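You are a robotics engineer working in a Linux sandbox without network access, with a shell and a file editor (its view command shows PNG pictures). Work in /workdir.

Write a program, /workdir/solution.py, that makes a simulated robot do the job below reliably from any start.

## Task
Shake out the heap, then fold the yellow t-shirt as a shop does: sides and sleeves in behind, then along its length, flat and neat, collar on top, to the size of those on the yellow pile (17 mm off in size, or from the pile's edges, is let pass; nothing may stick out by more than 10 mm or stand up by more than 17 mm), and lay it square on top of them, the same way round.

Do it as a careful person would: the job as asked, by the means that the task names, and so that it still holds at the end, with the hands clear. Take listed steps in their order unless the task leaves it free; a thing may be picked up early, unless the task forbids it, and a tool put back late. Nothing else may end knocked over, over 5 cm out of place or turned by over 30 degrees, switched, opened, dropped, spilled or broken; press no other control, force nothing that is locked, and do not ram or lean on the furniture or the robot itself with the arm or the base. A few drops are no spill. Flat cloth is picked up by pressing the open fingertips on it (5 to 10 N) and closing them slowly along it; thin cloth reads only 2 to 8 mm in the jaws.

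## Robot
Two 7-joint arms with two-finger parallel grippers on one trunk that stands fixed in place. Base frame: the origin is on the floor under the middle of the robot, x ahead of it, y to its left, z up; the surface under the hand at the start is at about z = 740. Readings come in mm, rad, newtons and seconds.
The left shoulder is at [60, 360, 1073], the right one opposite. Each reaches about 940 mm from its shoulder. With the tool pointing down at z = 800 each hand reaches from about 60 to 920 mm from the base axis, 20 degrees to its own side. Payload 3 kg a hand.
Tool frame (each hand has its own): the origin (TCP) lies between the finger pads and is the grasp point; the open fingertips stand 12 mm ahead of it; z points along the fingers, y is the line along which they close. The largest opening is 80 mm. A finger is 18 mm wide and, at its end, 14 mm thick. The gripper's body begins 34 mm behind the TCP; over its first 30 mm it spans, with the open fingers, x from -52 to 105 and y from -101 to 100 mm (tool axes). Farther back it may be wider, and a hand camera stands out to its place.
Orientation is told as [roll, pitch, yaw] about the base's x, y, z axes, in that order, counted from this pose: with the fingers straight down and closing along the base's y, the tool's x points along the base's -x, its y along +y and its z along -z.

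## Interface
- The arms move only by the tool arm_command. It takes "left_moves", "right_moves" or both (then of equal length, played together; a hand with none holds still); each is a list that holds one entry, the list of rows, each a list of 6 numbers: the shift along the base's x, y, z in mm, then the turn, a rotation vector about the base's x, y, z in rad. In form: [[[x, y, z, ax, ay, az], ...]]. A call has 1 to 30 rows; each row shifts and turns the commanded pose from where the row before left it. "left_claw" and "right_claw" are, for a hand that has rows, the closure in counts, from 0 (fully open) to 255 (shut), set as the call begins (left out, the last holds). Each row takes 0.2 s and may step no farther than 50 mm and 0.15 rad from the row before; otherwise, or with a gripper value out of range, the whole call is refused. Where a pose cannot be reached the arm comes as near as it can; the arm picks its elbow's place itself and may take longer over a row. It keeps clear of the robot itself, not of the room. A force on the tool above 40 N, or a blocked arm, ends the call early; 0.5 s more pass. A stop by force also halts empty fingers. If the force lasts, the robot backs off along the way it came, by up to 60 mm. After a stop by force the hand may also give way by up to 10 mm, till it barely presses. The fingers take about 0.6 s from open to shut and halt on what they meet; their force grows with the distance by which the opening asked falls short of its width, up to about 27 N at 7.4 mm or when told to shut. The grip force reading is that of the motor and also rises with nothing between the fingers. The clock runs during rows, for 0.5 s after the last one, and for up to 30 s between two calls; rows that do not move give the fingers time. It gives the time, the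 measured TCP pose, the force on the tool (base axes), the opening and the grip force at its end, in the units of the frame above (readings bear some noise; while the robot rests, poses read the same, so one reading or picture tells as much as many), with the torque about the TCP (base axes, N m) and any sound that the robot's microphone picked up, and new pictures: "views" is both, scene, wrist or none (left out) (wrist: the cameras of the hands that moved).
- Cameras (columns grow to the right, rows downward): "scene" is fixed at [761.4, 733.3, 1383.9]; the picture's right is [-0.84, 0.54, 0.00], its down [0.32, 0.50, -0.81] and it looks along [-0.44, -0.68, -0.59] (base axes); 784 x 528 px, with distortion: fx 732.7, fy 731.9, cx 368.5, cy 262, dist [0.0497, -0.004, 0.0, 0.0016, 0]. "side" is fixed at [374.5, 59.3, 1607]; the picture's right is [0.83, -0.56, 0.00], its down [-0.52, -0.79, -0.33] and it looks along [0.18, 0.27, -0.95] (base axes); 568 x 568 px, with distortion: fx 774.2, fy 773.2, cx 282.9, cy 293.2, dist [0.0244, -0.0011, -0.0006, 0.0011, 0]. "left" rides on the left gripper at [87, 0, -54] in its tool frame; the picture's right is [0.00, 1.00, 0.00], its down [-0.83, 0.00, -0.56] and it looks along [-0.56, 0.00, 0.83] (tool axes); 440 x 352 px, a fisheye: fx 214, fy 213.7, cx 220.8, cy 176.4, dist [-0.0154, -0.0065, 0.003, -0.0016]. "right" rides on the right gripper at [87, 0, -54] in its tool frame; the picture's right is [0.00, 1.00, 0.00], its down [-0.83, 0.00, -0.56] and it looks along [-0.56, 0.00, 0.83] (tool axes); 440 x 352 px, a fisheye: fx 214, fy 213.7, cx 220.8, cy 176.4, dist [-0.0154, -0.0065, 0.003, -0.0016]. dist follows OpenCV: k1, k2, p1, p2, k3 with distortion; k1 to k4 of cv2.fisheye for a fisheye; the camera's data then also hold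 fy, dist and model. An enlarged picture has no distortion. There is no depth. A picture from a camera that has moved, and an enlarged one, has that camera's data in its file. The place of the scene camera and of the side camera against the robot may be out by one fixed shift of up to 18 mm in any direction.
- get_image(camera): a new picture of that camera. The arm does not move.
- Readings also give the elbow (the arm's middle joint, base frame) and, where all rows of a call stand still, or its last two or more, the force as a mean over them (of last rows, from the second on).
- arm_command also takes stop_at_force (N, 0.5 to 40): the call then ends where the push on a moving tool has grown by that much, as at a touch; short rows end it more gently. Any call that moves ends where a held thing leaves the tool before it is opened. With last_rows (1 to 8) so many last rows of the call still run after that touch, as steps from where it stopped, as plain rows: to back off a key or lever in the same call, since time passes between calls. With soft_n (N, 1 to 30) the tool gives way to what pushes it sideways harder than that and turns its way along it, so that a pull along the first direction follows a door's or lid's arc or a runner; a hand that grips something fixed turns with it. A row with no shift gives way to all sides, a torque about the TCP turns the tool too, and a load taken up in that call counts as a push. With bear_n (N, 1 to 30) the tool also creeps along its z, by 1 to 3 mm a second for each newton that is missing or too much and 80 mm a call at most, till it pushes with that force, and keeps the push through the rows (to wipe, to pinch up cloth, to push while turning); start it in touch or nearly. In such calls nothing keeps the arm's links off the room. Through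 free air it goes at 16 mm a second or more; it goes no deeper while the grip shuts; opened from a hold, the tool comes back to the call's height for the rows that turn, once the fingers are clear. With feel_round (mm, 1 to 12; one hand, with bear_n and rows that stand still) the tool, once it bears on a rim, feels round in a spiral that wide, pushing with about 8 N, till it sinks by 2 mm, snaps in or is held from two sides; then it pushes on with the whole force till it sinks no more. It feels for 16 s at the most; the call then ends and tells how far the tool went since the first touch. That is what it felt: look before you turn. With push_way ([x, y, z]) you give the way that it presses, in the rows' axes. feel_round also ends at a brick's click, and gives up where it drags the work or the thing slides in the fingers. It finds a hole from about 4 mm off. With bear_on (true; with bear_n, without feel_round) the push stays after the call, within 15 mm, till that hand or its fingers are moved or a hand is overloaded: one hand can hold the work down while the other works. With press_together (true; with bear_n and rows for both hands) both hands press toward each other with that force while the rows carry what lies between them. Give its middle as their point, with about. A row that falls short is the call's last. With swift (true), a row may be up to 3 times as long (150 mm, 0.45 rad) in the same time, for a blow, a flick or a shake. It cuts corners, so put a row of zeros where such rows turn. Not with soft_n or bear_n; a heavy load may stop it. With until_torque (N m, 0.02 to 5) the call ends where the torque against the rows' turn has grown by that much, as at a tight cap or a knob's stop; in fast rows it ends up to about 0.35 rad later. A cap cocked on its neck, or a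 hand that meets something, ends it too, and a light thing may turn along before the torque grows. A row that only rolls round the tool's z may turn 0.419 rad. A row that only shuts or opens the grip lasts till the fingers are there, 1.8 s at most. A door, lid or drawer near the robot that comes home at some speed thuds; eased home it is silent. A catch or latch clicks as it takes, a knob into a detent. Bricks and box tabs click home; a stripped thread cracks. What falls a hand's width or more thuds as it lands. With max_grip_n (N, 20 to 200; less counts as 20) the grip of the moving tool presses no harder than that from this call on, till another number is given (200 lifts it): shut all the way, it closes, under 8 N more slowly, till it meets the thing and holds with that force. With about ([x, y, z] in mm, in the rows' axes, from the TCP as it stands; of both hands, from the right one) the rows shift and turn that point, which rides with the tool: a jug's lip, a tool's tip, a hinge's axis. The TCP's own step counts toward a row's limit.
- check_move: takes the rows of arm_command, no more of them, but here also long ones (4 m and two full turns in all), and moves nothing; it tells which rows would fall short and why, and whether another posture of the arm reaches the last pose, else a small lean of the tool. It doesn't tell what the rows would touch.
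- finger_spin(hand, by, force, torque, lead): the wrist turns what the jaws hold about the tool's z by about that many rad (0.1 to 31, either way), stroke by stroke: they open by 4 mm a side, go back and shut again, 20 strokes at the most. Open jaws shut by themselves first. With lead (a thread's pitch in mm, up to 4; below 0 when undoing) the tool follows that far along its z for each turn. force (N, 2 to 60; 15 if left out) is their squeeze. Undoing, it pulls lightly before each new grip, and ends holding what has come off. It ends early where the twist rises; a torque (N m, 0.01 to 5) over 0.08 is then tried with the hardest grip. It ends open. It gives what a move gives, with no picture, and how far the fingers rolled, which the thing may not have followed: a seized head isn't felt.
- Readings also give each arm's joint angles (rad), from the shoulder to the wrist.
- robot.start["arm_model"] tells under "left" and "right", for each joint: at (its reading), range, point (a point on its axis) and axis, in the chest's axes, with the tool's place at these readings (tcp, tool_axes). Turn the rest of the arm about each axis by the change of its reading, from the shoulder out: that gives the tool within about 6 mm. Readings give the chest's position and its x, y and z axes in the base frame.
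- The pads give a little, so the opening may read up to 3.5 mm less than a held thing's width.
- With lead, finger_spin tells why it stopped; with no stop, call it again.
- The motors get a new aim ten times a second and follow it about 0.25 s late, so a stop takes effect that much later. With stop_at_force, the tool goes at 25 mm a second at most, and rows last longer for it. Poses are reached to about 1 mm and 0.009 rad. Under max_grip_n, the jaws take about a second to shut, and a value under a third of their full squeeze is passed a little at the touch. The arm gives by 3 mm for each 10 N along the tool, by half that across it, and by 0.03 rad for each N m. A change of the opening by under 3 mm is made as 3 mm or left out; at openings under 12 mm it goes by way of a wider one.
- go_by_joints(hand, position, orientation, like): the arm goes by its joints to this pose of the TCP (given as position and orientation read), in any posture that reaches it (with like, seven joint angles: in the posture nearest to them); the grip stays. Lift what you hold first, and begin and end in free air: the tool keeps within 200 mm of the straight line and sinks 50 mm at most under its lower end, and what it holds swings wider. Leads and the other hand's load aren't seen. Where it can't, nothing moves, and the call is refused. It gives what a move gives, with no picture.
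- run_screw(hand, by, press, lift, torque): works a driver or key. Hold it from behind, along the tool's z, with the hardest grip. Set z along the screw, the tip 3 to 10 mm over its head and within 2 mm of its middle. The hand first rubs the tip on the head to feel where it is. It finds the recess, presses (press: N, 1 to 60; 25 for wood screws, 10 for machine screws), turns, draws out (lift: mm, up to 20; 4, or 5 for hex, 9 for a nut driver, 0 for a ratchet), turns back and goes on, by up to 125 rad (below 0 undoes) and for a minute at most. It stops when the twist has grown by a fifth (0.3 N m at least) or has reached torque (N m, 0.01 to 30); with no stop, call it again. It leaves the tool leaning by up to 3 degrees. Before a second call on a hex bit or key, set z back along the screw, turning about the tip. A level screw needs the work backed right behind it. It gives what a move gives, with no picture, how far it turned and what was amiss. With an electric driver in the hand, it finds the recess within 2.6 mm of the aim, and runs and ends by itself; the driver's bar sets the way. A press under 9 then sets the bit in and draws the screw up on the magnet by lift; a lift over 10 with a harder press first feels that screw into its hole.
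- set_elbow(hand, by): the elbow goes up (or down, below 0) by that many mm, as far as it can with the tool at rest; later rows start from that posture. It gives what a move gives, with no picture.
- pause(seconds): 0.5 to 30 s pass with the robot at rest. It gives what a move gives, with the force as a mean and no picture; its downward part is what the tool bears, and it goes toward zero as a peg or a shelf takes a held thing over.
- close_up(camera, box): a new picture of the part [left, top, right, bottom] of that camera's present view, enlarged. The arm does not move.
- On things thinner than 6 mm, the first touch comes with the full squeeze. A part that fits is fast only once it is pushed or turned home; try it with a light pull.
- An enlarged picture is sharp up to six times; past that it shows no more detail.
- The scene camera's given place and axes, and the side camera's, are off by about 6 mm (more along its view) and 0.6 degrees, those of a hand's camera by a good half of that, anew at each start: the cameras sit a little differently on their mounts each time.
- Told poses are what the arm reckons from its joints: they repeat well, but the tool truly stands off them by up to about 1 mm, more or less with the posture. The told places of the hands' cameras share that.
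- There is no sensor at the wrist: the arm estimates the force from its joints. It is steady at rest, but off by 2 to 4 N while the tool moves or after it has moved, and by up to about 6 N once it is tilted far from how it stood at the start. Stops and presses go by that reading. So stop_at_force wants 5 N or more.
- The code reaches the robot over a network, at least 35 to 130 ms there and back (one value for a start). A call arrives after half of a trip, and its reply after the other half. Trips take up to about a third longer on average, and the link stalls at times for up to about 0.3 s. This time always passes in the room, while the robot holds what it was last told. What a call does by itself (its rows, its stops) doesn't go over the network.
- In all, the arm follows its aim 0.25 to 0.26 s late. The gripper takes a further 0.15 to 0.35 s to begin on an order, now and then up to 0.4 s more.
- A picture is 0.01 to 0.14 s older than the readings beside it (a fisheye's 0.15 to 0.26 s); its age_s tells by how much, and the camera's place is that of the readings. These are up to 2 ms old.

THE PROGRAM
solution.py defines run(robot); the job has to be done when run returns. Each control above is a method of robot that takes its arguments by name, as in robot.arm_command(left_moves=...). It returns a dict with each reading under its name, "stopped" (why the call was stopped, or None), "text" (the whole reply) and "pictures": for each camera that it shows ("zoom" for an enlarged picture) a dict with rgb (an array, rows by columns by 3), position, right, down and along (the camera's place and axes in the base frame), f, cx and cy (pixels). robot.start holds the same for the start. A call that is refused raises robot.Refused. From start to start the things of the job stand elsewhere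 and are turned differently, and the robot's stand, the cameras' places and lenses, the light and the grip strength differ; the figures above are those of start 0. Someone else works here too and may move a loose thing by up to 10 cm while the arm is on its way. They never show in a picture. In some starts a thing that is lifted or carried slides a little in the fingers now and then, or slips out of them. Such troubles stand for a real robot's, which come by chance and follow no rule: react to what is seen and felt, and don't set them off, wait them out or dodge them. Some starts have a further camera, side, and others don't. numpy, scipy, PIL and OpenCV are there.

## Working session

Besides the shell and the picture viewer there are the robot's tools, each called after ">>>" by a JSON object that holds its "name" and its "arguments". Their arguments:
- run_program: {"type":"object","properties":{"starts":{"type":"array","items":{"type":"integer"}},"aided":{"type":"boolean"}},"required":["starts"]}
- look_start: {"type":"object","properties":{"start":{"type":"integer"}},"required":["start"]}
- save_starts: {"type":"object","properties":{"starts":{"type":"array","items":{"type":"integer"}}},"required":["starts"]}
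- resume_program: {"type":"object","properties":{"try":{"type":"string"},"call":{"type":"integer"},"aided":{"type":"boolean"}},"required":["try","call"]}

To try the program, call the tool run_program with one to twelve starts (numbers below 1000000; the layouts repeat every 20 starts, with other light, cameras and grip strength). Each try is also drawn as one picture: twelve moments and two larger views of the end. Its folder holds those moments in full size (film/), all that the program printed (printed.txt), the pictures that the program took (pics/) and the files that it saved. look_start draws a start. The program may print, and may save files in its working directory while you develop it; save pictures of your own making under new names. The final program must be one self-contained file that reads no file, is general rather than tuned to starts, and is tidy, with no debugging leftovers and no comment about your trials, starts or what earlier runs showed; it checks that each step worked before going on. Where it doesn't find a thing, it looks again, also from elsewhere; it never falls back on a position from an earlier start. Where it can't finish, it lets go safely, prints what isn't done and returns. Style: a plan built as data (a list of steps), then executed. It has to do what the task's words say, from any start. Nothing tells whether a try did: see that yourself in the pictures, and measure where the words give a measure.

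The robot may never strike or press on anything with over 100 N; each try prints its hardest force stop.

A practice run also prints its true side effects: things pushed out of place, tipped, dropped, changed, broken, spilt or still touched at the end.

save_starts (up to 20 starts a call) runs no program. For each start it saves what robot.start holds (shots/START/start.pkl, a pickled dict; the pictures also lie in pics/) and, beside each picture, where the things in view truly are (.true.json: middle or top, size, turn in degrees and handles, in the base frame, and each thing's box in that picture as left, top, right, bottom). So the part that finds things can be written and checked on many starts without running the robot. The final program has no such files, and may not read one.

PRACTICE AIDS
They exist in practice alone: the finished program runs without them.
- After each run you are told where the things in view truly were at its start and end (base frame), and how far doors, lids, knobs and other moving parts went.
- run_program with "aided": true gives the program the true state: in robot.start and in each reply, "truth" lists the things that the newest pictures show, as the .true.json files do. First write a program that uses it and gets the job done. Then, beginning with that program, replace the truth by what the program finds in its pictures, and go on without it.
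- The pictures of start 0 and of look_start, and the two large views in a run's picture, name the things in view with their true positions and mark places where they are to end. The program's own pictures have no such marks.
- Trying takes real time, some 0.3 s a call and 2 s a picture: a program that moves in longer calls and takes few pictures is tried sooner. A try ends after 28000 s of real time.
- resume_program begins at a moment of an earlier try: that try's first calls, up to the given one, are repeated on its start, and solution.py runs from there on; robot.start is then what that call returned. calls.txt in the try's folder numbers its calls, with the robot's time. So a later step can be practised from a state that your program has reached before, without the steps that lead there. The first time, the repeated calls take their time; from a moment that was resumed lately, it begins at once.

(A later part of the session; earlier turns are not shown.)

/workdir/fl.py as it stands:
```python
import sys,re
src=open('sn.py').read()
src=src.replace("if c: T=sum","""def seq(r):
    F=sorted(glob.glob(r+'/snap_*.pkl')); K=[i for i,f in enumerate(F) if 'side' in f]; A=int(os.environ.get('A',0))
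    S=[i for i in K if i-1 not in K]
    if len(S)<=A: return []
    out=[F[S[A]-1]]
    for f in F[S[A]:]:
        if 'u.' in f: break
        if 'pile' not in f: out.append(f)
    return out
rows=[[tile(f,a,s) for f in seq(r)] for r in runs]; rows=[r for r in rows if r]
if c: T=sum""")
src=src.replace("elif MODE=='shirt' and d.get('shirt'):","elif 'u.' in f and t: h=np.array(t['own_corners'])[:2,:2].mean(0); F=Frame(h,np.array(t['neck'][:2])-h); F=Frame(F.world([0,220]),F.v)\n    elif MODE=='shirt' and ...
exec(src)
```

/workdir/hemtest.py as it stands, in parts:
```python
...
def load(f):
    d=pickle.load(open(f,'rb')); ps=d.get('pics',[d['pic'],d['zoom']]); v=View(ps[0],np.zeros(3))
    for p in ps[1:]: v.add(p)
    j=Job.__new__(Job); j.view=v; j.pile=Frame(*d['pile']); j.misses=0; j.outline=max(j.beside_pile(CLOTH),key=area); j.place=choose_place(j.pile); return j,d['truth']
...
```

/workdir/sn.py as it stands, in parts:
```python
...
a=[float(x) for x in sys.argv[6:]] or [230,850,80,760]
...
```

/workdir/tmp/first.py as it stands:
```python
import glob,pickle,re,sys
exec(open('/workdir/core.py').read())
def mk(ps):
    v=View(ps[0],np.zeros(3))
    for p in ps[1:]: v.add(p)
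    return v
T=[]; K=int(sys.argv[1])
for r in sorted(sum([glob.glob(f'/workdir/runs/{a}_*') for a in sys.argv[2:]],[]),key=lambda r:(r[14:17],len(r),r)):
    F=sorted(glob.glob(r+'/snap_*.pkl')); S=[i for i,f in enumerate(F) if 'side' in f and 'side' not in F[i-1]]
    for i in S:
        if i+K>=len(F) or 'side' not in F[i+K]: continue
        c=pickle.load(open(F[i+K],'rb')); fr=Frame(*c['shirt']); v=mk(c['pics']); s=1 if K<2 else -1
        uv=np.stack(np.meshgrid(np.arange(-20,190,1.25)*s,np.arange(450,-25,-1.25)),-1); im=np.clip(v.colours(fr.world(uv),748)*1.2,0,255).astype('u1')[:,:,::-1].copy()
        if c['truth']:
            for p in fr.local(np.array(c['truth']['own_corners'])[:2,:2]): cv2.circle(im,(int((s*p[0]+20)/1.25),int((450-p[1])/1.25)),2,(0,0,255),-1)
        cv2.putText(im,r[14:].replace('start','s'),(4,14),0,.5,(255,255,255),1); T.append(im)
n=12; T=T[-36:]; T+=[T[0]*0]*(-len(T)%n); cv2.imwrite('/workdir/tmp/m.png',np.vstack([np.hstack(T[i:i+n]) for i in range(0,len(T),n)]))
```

View /workdir/tmp/m.png

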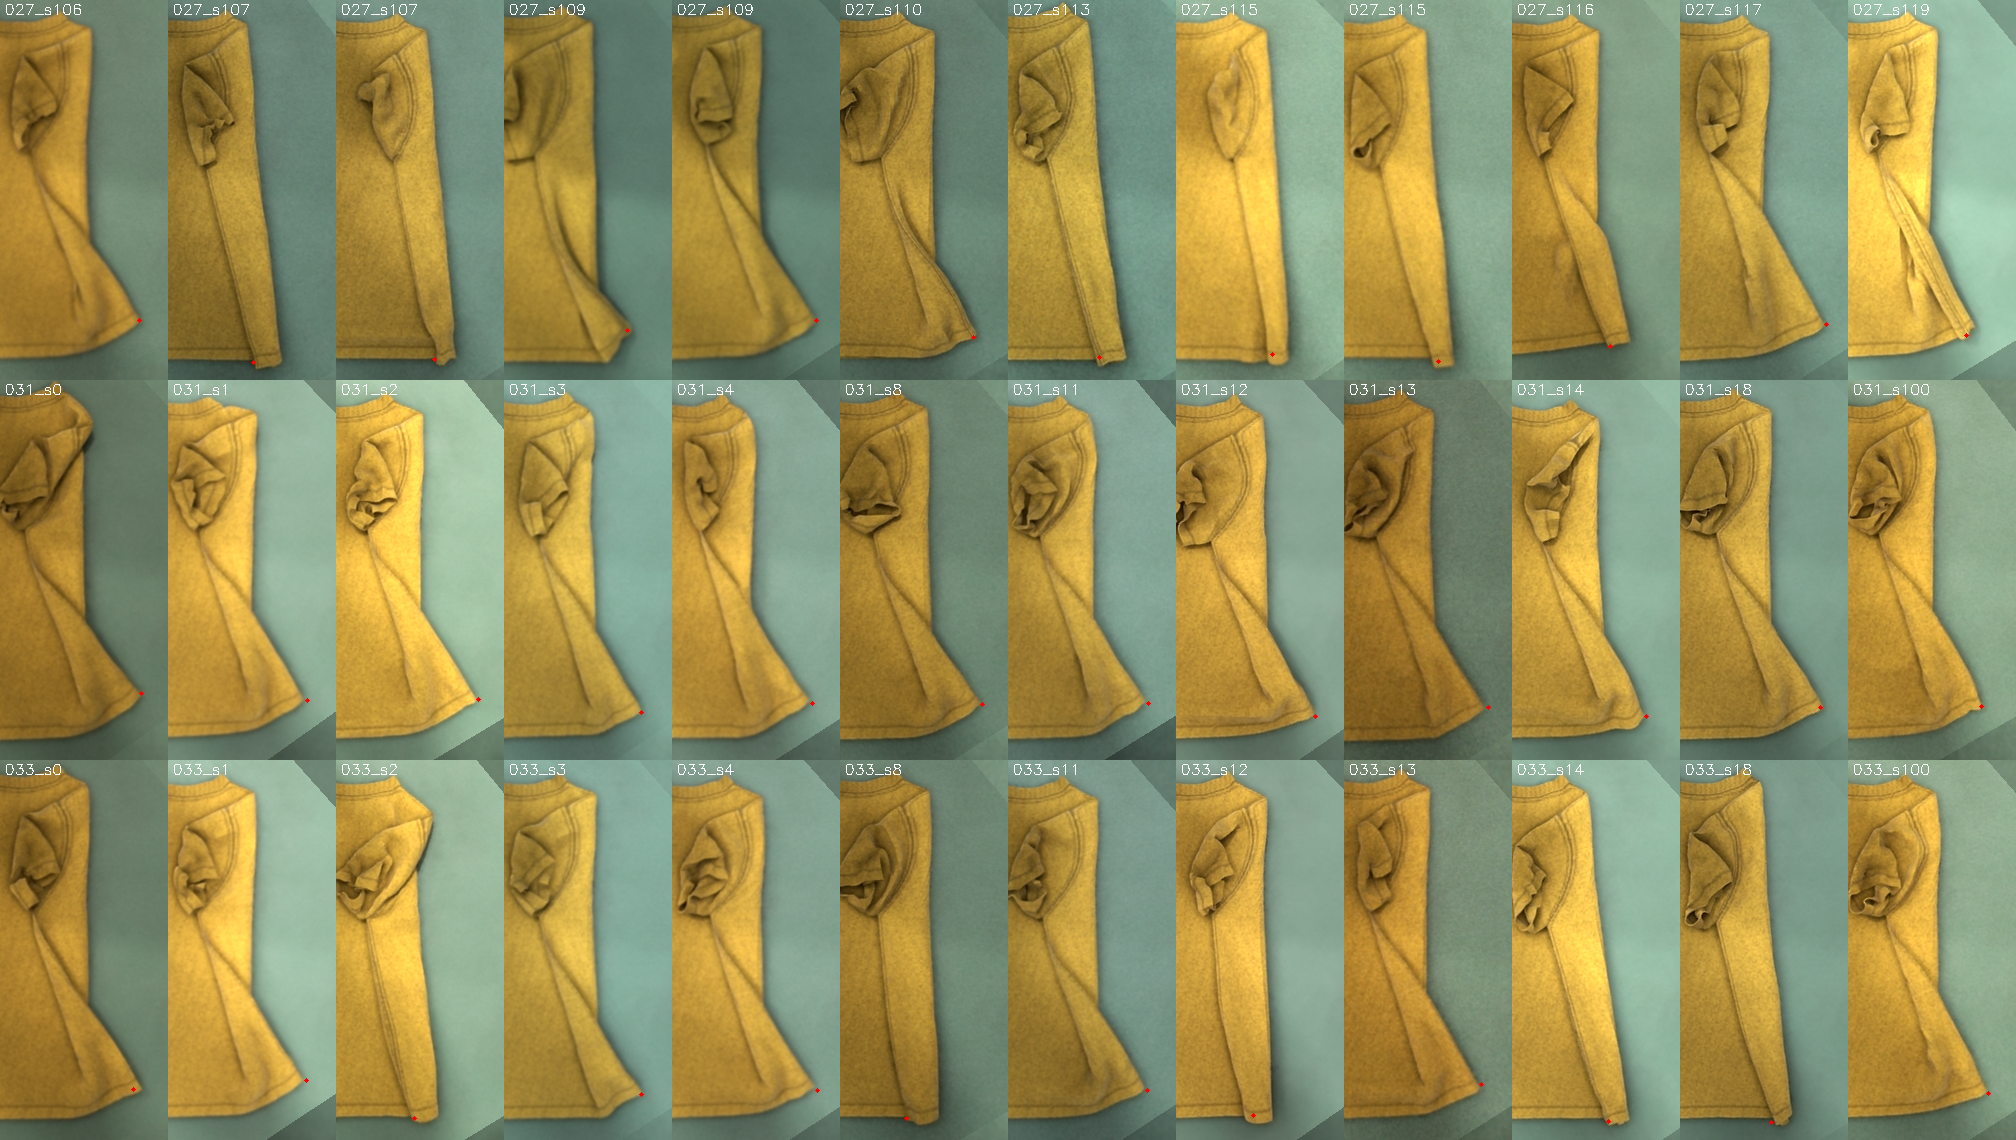

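```bash
cd /workdir && ls -la old | head -40; grep -n -A9 "^PLAN" old/*.py | grep -i -E "fold" | cut -c1-150 | head -60; python3 tmp/first.py 2 027 031 033
```

```text
total 308
drwxr-xr-x 2 agent agent  4096 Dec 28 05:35 .
drwxr-xr-x 8 agent agent  4096 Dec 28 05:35 ..
-rw-r--r-- 1 agent agent 11951 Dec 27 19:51 core.py
-rw-r--r-- 1 agent agent 17054 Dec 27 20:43 core_018.py
-rw-r--r-- 1 agent agent 17246 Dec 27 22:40 core_022.py
-rw-r--r-- 1 agent agent 17268 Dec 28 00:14 core_024.py
-rw-r--r-- 1 agent agent 17379 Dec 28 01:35 core_025.py
-rw-r--r-- 1 agent agent 18491 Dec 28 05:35 core_032.py
-rw-r--r-- 1 agent agent 11648 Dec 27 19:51 exp.py
-rw-r--r-- 1 agent agent   956 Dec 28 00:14 expt_024.py
-rw-r--r-- 1 agent agent  1538 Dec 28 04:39 expt_030.py
-rw-r--r-- 1 agent agent  1967 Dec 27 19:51 harness.py
-rw-r--r-- 1 agent agent 22908 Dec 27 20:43 logic_018.py
-rw-r--r-- 1 agent agent 25459 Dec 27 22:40 logic_022.py
-rw-r--r-- 1 agent agent 26452 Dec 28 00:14 logic_024.py
-rw-r--r-- 1 agent agent 27026 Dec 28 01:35 logic_025.py
-rw-r--r-- 1 agent agent 27802 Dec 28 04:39 logic_027.py
-rw-r--r-- 1 agent agent 28317 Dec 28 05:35 logic_032.py
old/logic_018.py-481-    ("fold in the first side and sleeve", fold_side, (1,)),
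old/logic_018.py-482-    ("fold in the second side and sleeve", fold_side, (-1,)),
old/logic_018.py-483-    ("fold the shirt along its length", fold_length, ()),
old/logic_022.py-527-    ("fold in the first side and sleeve", fold_side, (1,)),
old/logic_022.py-528-    ("fold in the second side and sleeve", fold_side, (-1,)),
old/logic_022.py-529-    ("fold the shirt along its length", fold_length, ()),
old/logic_024.py-540-    ("fold in the first side and sleeve", fold_side, (1,)),
old/logic_024.py-541-    ("fold in the second side and sleeve", fold_side, (-1,)),
old/logic_024.py-542-    ("fold the shirt along its length", fold_length, ()),
old/logic_025.py-544-    ("fold the first sleeve in", fold_sleeve, (1,)),
old/logic_025.py-545-    ("fold the first side in", fold_side, (1,)),
old/logic_025.py-546-    ("fold the second sleeve in", fold_sleeve, (-1,)),
old/logic_025.py-547-    ("fold the second side in", fold_side, (-1,)),
old/logic_025.py-548-    ("fold the shirt along its length", fold_length, ()),
old/logic_027.py-560-    ("fold the first sleeve in", fold_sleeve, (1,)),
old/logic_027.py-561-    ("fold the first side in", fold_side, (1,)),
old/logic_027.py-562-    ("fold the second sleeve in", fold_sleeve, (-1,)),
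old/logic_027.py-563-    ("fold the second side in", fold_side, (-1,)),
old/logic_027.py-564-    ("fold the shirt along its length", fold_length, ()),
old/logic_032.py-569-    ("fold the first sleeve in", fold_sleeve, (1,)),
old/logic_032.py-570-    ("fold the first side in", fold_side, (1,)),
old/logic_032.py-571-    ("fold the second sleeve in", fold_sleeve, (-1,)),
old/logic_032.py-572-    ("fold the second side in", fold_side, (-1,)),
old/logic_032.py-573-    ("fold the shirt along its length", fold_length, ()),
```

View /workdir/tmp/m.png

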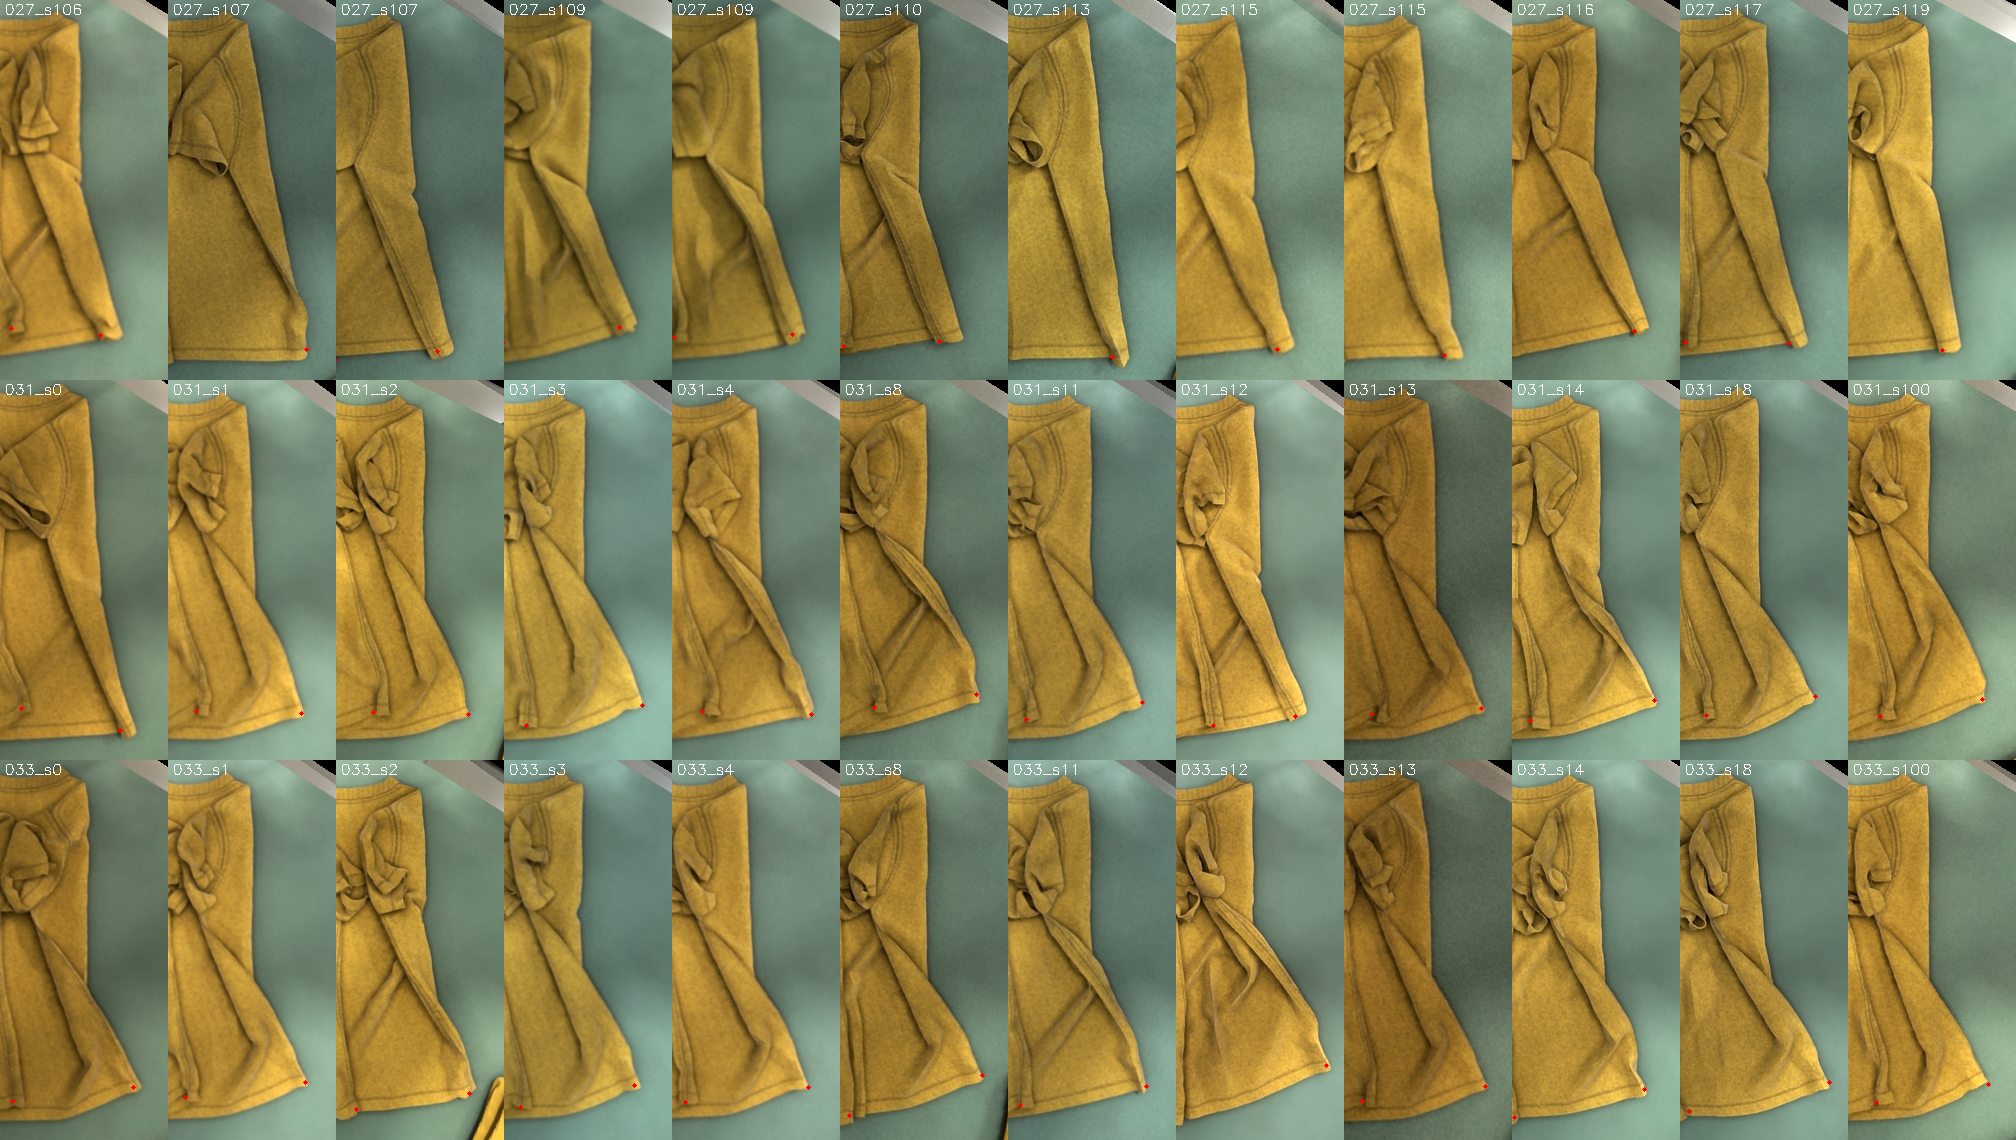

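```bash
cd /workdir && for f in 018 022 024 025 027; do echo "#### $f"; sed -n '/^def fold_over\|^def fold_in\|^def fold_sleeve/,/^def fold_length/p' old/logic_$f.py | cut -c1-170; done | head -170; cat params_023.py
```

```text
#### 018
def fold_over(job, start, finish, z1):
    """Turns cloth over with the left hand, along an arch."""
    arms, way = job.arms, unit(finish - start)
    yaw = easy_yaw("left", start, left_of(way) if P["along"] else way)
    creep = way * P["w"] / 2 if P["creep"] else None
    pinch(job, {"left": (start, yaw, (0, 0))}, P["w"], creep=creep)
    job.robot.get_image(camera="left")
    start = start + (0 if creep is None else creep)
    height = P["peak"] * apart(start, finish) / 2
    arch = [{"left": pose("left", start + (finish - start) * (1 - np.cos(t)) / 2,
                          PINCH_Z + (z1 - PINCH_Z) * t / np.pi + height * np.sin(t), yaw, -way * P["tout"] * t / np.pi)}
            for t in np.linspace(0, np.pi, 11)[1:]]
    need(arms.move((arch, 30)) and arms.holds(["left"]), "the cloth slipped out of the hand")
    arms.play({"left": [STILL, [*(way * 12), 10, 0, 0, 0], [*(way * 5), 45, 0, 0, 0]]}, 30)


def profile(job, side, places):
    return np.array([flank(job.shirt, job.outline, side, v) for v in places])


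def fold_side(job, side):
    for part in "hs":
        shirt, outline = job.shirt, job.outline
        if part == "h":
            v = end(shirt, outline, -1, side * 130) + P["hv"]
            half, rise, z1, span = P["hhalf"], P["hdv"], 763, (40, 90, 140)
        else:
            local = shirt.local(outline)
            local = local[(local[:, 1] > 200) & (local[:, 1] < 380)]
            v = np.clip(local[np.argmax(side * local[:, 0]), 1] - 10, 275, 300)
            half, rise, z1, span = P["shalf"], P["sdv"], 768 if side > 0 else 776, (260, 310, 360)
        if side < 0:
            half += np.clip({"h": 88, "s": 92}[part] - profile(job, 1, span).mean(), -10, 10)
        u = flank(shirt, outline, side, v) - P["d"]
        print("fold", side, part, round(u), round(v), "half", round(half))
        still = shirt.local(outline)[::3]
        still = still[(side * still[:, 0] < 65) | ((part == "h") & (still[:, 1] > 410))]
        fold_over(job, shirt.world([side * u, v]), shirt.world([side * (2 * half - u), v + rise]), z1)
        job.see_shirt(shirt.world([0, 220]), 1130)
        job.shirt = refit(shirt, still, job.outline)[0]
        print("prof", *[np.round(profile(job, s, (15, 40, 80, 120, 160, 200, 240, 280, 320, 360, 390))).astype(int)
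                        for s in (1, -1)], "moved", shirt.local(job.shirt.world([[0, 0], [0, 430]])).ravel())
    need(profile(job, side, np.arange(30, 390, 20)).max() < 140, "a side is not folded in")


def fold_length(job):
#### 022
def fold_over(job, start, finish, z1, opening):
    """Turns cloth over with the left hand, along an arch."""
    arms, way = job.arms, unit(finish - start)
    yaw = easy_yaw("left", start, way)
    creep = way * opening / 2
    pinch(job, {"left": (start, yaw, (0, 0))}, opening, creep={"left": creep})
    job.robot.get_image(camera="left")
    start = start + creep
    height = P["peak"] * apart(start, finish) / 2
    arch = [{"left": pose("left", start + (finish - start) * (1 - np.cos(t)) / 2,
                          PINCH_Z + (z1 - PINCH_Z) * t / np.pi + height * np.sin(t), yaw, -way * P["tout"] * t / np.pi)}
            for t in np.linspace(0, np.pi, 11)[1:]]
    need(arms.move((arch, 30)) and arms.holds(["left"]), "the cloth slipped out of the hand")
    arms.play({"left": [STILL, [*(way * 12), 10, 0, 0, 0], [*(way * 5), 45, 0, 0, 0]]}, 30)


def profile(job, side, places):
    return np.array([flank(job.shirt, job.outline, side, v) for v in places])


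def fold_side(job, side):
    for part in P["parts"]:
        shirt, outline = job.shirt, job.outline
        if part == "h":
            v = end(shirt, outline, -1, side * 130) + P["hv"]
            u = flank(shirt, outline, side, v) - P["hd"]
            half, rise, z1, span, aim = P["hhalf"], -5, 763, (40, 90, 140), 83
        elif part == "b":
            u = 155
            v = end(shirt, outline, 1, side * u) - 22
            half, rise, z1, span, aim = P["bhalf"], 0, 768, (260, 310, 360), 91
        else:
            if "b" in P["parts"] and profile(job, side, np.arange(230, 390, 10)).max() < 125:
                continue
            local = shirt.local(outline)
            local = local[(local[:, 1] > 200) & (local[:, 1] < 380)]
            v = np.clip(local[np.argmax(side * local[:, 0]), 1] - 10, 280, 305)
            u = flank(shirt, outline, side, v) - P["sd"]
            half, rise, z1, span, aim = P["shalf"][side < 0], 12, 768 if side > 0 else 774, (260, 310, 360), 91
        if side < 0:
            half += np.clip(0.7 * (aim - profile(job, 1, span).mean()), -8, 8)
        print("fold", side, part, round(u), round(v), "half", round(half))
        still = shirt.local(outline)[::3]
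        still = still[(side * still[:, 0] < 65) | ((part == "h") & (still[:, 1] > 410))]
        fold_over(job, shirt.world([side * u, v]), shirt.world([side * (2 * half - u), v + rise]), z1, P["w"])
        job.see_shirt(shirt.world([0, 220]), 1130)
        job.shirt = refit(shirt, still, job.outline)[0]
        print("prof", *[np.round(profile(job, s, (15, 40, 80, 120, 160, 200, 240, 280, 320, 360, 390))).astype(int)
                        for s in (1, -1)], "moved", shirt.local(job.shirt.world([[0, 0], [0, 430]])).ravel())
    need(profile(job, side, np.arange(30, 390, 20)).max() < 140, "a side is not folded in")


def pat(job, hand, frame, places, z):
    """Presses the cloth flat with the open fingertips."""
    yaw = easy_yaw(hand, frame.world(places[0]), frame.u)
    stations = [{hand: pose(hand, frame.world(p), z + above, yaw)} for p in places for above in (42, 0, 42)]
    need(job.arms.travel(hand, pose(hand, frame.world(places[0]), z + 110, yaw)), "a hand could not get over the cloth")
    job.arms.move((stations[:1], 40), opening=56)
    for k in range(0, len(stations), 3):
        job.arms.move((stations[k:k + 1], 45), (stations[k + 1:k + 2], 16))
        job.arms.move((stations[k + 2:k + 3], 45))


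def fold_length(job):
#### 024
def fold_over(job, start, finish, z0, z1, peak, tilt=0.0, back=20.0):
    """Turns cloth over with the left hand, along an arch."""
    arms, way = job.arms, unit(finish - start)
    yaw = easy_yaw("left", start, way)
    pinch(job, {"left": (start, yaw, tilt * way)}, 42, z0, {"left": 21 * way})
    job.robot.get_image(camera="left")
    start = start + 21 * way
    height = peak * apart(start, finish) / 2
    arch = [{"left": pose("left", start + (finish - start) * (1 - np.cos(t)) / 2,
                          z0 + (z1 - z0) * t / np.pi + height * np.sin(t), yaw, (tilt - (tilt + back) * t / np.pi) * way)}
            for t in np.linspace(0, np.pi, 11)[1:]]
    need(arms.move((arch, 30)) and arms.holds(["left"]), "the cloth slipped out of the hand")
    arms.play({"left": [STILL, [*(way * 12), 10, 0, 0, 0], [*(way * 5), 45, 0, 0, 0]]}, 30)


def profile(job, side, places):
    return np.array([flank(job.shirt, job.outline, side, v) for v in places])


def fold_side(job, side):
    for part in P["parts"]:
        shirt, outline = job.shirt, job.outline
        if part == "h":
            v = end(shirt, outline, -1, side * 120) + P["hv"]
            u = flank(shirt, outline, side, v) - 10
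            half, rise, z1 = P["hhalf"], P["hrise"], 763 if side > 0 else 767
        else:
            local = shirt.local(outline)
            local = local[(local[:, 1] > 200) & (local[:, 1] < 380)]
            v = np.clip(local[np.argmax(side * local[:, 0]), 1] - 10, *P["sv"])
            u = flank(shirt, outline, side, v) - 8
            half, rise, z1 = P["shalf"][side < 0], P["srise"], 768 if side > 0 else 774
            if side < 0:
                half += np.clip(0.7 * (89 - profile(job, 1, (260, 310, 360)).mean()), -8, 8)
        print("fold", side, part, round(u), round(v), "half", round(half))
        still = shirt.local(outline)[::3]
        still = still[(side * still[:, 0] < 55) | ((part == "h") & (still[:, 1] > 410))]
        fold_over(job, shirt.world([side * u, v]), shirt.world([side * (2 * half - u), v + rise]), PINCH_Z, z1, 0.85)
        need(job.see_shirt(shirt.world([0, 220]), 1130), "the shirt is not in sight")
        job.shirt = refit(shirt, still, job.outline)[0]
        print("prof", *[np.round(profile(job, s, (15, 40, 80, 120, 160, 200, 240, 280, 320, 360, 390))).astype(int)
                        for s in (1, -1)], "moved", shirt.local(job.shirt.world([[0, 0], [0, 430]])).ravel())
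    need(profile(job, side, np.arange(30, 390, 20)).max() < 125, "a side is not folded in")


def fold_length(job):
#### 025
def fold_in(job, side, edge, v, half, rise, z):
    """Turns the shirt's edge at v over along an arch, so that the fold comes to lie at half from the middle."""
    arms, shirt = job.arms, job.shirt
    print("fold", side, round(edge), round(v), "half", round(half))
    start, finish = shirt.world([[side * edge, v], [side * (2 * half - edge), v + rise]])
    way = unit(finish - start)
    yaw = easy_yaw("left", start, way)
    still = shirt.local(job.outline)[::3]
    pinch(job, {"left": (start, yaw, (0, 0))}, 42, creep={"left": 21 * way})
    start = start + 21 * way
# lay: du,dv,slant,opening,creep,more
LA=(13,15,0,42,14,22); LD=(16,16,45,46,10,16)
P=dict(moves=12,attempts=2,wall=2400,trueface=False,lay=LA,one=True,parts='hs',hv=38,hhalf=70,hrise=-8,sv=(280,305),shalf=(99,92),srise=30,len=232,ld=(11,15),cend=21)
SH=dict(parts='sh',sv=(295,320),srise=5,hrise=-15,shalf=(101,95)); TWO=dict(one=False,hhalf=83)
VARIANTS={0:dict(),1:dict(lay=LD),7:dict(hhalf=64),11:dict(lay=LD,hhalf=64),
 3:dict(SH),4:dict(SH,lay=LD),9:dict(SH,hhalf=76),12:dict(SH,lay=LD,hhalf=76),
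 13:dict(TWO),17:dict(TWO,lay=LD),14:dict(SH,**TWO),19:dict(SH,**TWO,lay=LD)}
```

```bash
cd /workdir && for s in 2 8 12 14 18; do grep -E "^fold |^prof" runs/033_start$s/log.txt | sed -n 2,4p | cut -c1-170; done; M=shirt python3 fl.py 033 0 1.6 side 8,14,18 0 480 0 480 && python3 -c "
import cv2; a=cv2.imread('tmp/m.png'); w=a.shape[1]//10; cv2.imwrite('tmp/m.png',a[:,:7*w])"
```

```text
prof [106 105 103  97  92  88  84  81  82  97  98] [144 150 152 151 152 155 157 179 183 176 147] moved [  0.5   0.9   0.4 430.9] 0.99
fold 1 [95. 43.] [-3. 28.]
prof [ 51  51  56  67  74  77  80  80  86 101  95] [142 146 151 151 153 156 158 180 184 175 147] moved [-25.5 -13.3  14.3 414.9] 0.99
prof [102 102 101  99  95  93  92  90  92  94  92] [155 157 159 159 160 162 163 186 192 172 138] moved [  1.3   0.8   0.5 430.8] 1.0
fold 1 [92. 43.] [-3. 28.]
prof [54 49 60 68 74 80 82 86 91 95 95] [155 155 157 157 159 163 165 190 193 172 138] moved [-24.9 -15.7  14.3 412.5] 0.97
prof [99 98 97 96 94 93 90 89 90 94 94] [141 144 155 156 159 160 162 183 190 191 156] moved [  0.8   0.7  -0.9 430.7] 1.0
fold 1 [88. 37.] [-3. 22.]
prof [49 46 59 70 74 78 83 86 91 98 99] [140 142 152 155 159 161 163 185 191 192 157] moved [-26.1 -14.   13.8 414.1] 0.95
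prof [123 120 115 108 102  97  91  86  82  79  77] [142 141 154 155 157 159 161 183 194 184 148] moved [  0.9  -0.   -0.5 430. ] 1.0
fold 1 [111.  33.] [20. 18.]
prof [70 65 75 83 86 87 86 83 82 82 81] [141 138 153 155 157 160 162 185 195 187 148] moved [ -9.5  -9.2   8.5 420.5] 0.98
prof [118 115 111 106 103  97  93  89  87  85  84] [150 153 155 159 161 162 163 182 189 186 141] moved [  0.1  -0.7   0.5 429.3] 1.0
fold 1 [105.  39.] [20. 24.]
prof [66 64 76 83 87 89 89 89 89 88 87] [149 151 154 158 160 163 164 185 191 186 143] moved [-18.5  -8.7   9.5 420.3] 0.99
(900, 3000, 3)
```

View /workdir/tmp/m.png

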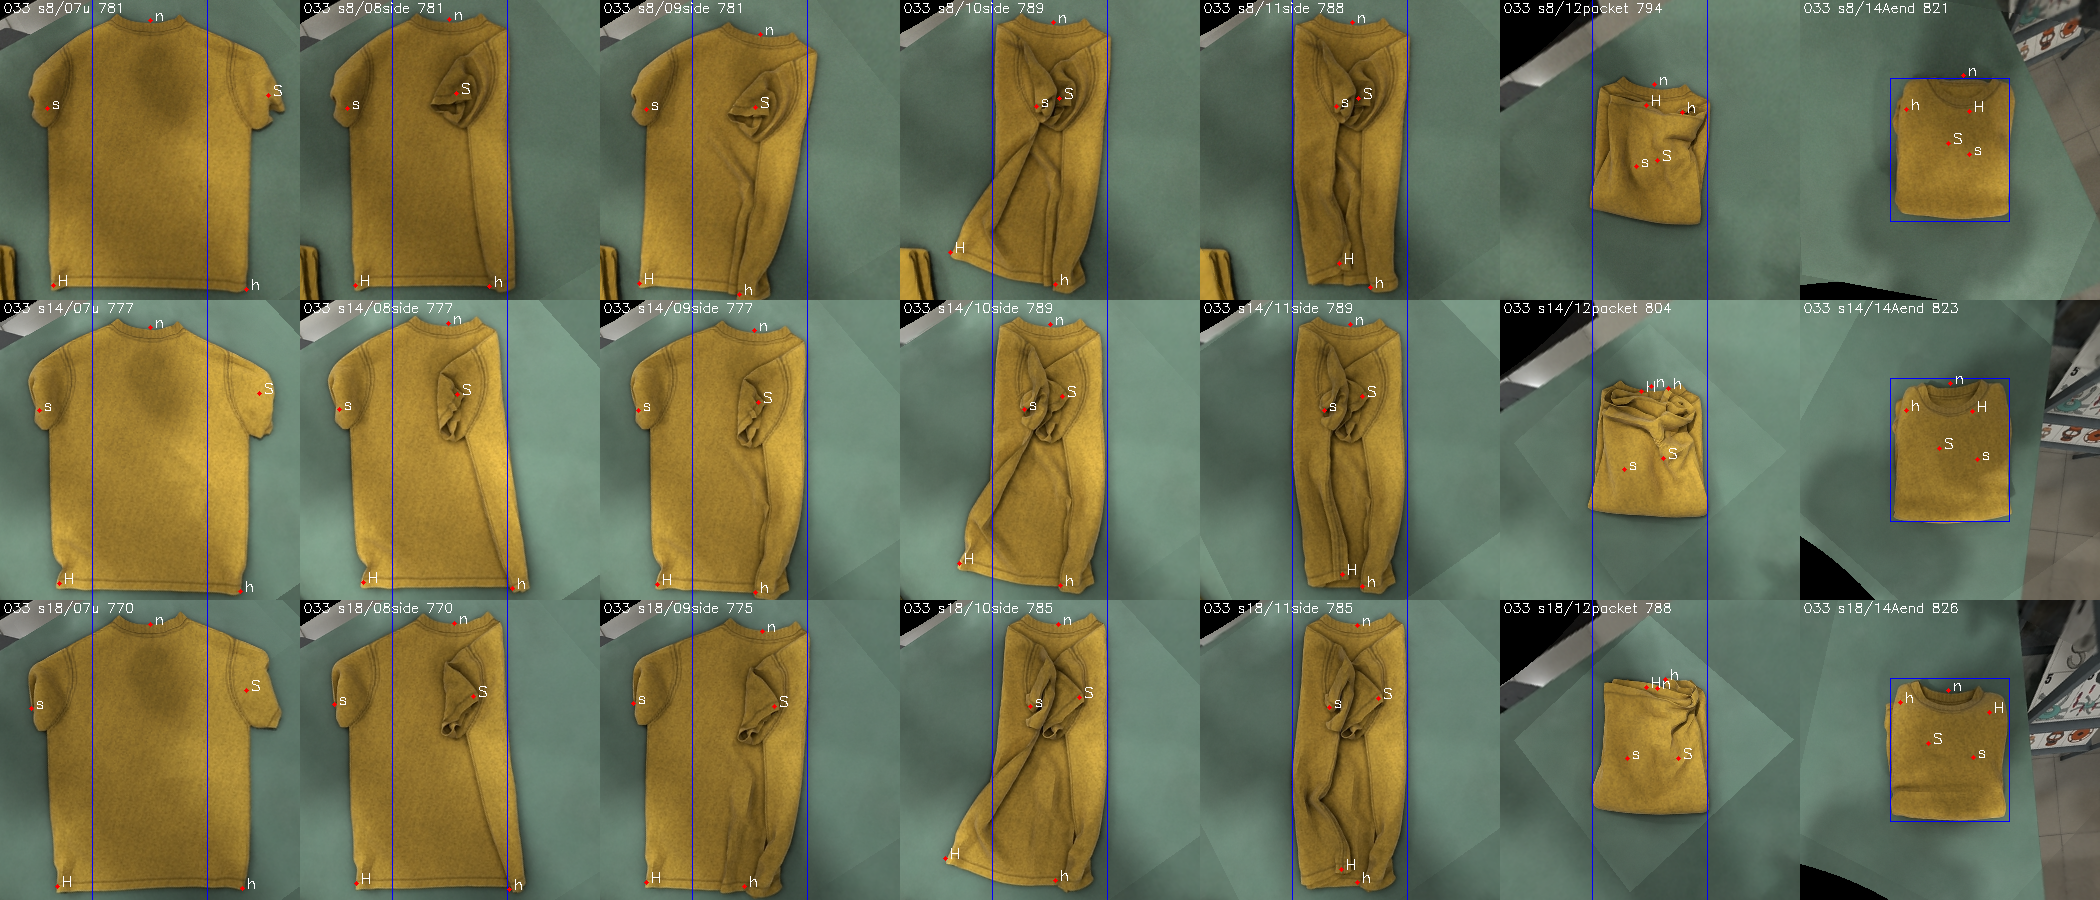

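```bash
cd /workdir && python3 - <<'EOF'
import cv2,glob,numpy as np
ims=[cv2.imread(f'shots/{n}/pics/'+sorted(x.split('/')[-1] for x in glob.glob(f'shots/{n}/pics/*scene.png'))[0]) for n in (11,12,1,10)]
ims=[cv2.resize(i,(784,528)) for i in ims]
cv2.imwrite('tmp/m.png',np.vstack([np.hstack(ims[:2]),np.hstack(ims[2:])]))
EOF
cat runs/033_start11/printed.txt | head; ls runs/033_start11/film runs/033_start11 | head -60
```

```text
runs/033_start11:
calls.txt
film
film.png
log.txt
pics
printed.txt
snap_01pile.pkl
snap_02pile.pkl
snap_03u.pkl
snap_04u.pkl
snap_05u.pkl
snap_06u.pkl
snap_07u.pkl
snap_08side.pkl
snap_09side.pkl
snap_10side.pkl
snap_11side.pkl
snap_12packet.pkl
snap_13pile.pkl
snap_14Aend.pkl
snap_15sqend.pkl
snap_16reend.pkl
snap_17end.pkl
solution.py
st_18end.pkl

runs/033_start11/film:
00_0s.png
01_18s.png
02_46s.png
03_66s.png
04_85s.png
05_110s.png
06_133s.png
07_168s.png
08_201s.png
09_244s.png
10_306s.png
11_342s.png
```

View /workdir/tmp/m.png

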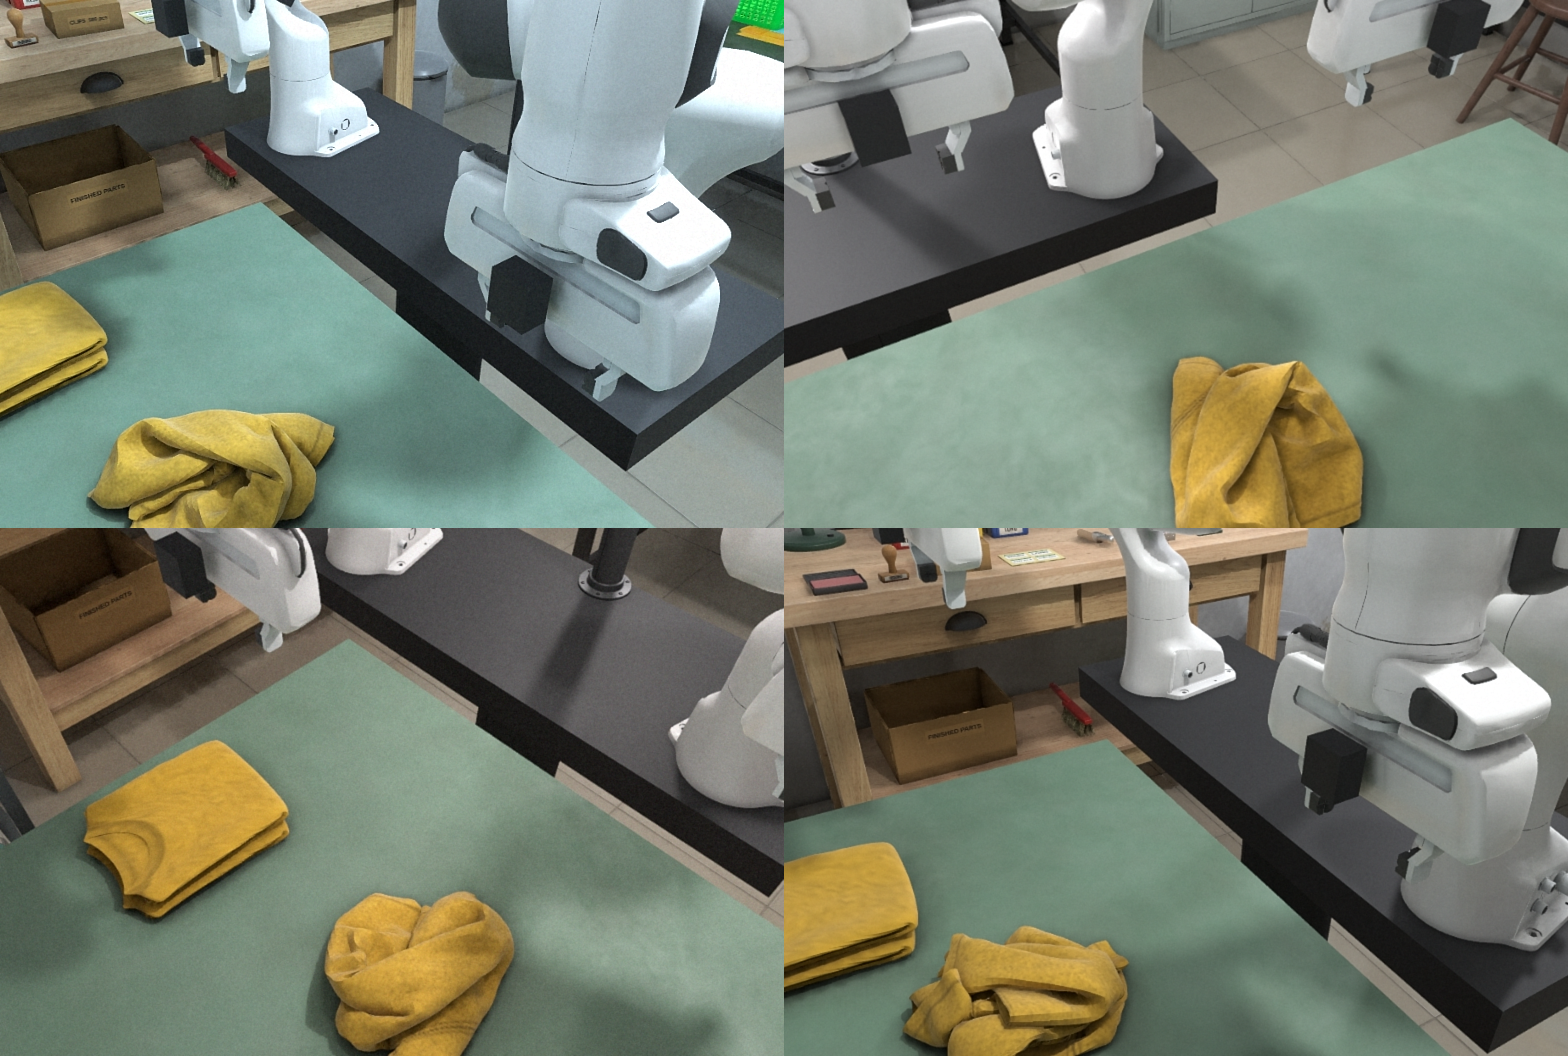

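```bash
cd /workdir && python3 - <<'EOF'
import cv2,glob,numpy as np,pickle
T=[]
for f in ('033_start11/snap_14Aend.pkl','033_start11/snap_15sqend.pkl','033_start1/snap_14Aend.pkl'):
    c=pickle.load(open('runs/'+f,'rb')); T.append(cv2.resize(np.asarray(c['pics'][0]['rgb'])[:,:,::-1],(660,528)))
e=cv2.imread('runs/033_start11/film/10_306s.png'); e=cv2.resize(e,(int(e.shape[1]*528/e.shape[0]),528))
f=cv2.imread('runs/033_start11/film/09_244s.png'); f=cv2.resize(f,(e.shape[1],528))
a=np.hstack(T); b=np.hstack([f,e]); b=np.pad(b,((0,0),(0,max(0,a.shape[1]-b.shape[1])),(0,0)))[:,:a.shape[1]]
cv2.imwrite('tmp/m.png',np.vstack([a,b]))
EOF
grep -h "joints" runs/033_*/log.txt | cut -c1-170 | head -30
```

```text
 [111 5s] t=235.4 joints left [ 522.  440. 1080.] elbow [ 133.  370. 1391.] dq 0.39 
 [111 5s] t=240.7 joints left [ 528.  439. 1080.] elbow [ 139.  372. 1390.] dq 0.34 
 [111 4s] t=219.2 joints left [ 527.  435. 1080.] elbow [ 137.  372. 1390.] dq 0.34 
 [132 3s] t=264.6 joints right [ 764. -178.  931.] elbow [ 327. -319. 1257.] dq 0.08 stopped (right hand): the force on the tool passed its limit at 40 N (the readings ar
 [111 5s] t=221.5 joints left [ 533.  430. 1080.] elbow [ 143.  371. 1389.] dq 0.43 
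 [111 4s] t=242.8 joints left [ 522.  447. 1080.] elbow [ 134.  371. 1391.] dq 0.35 
```

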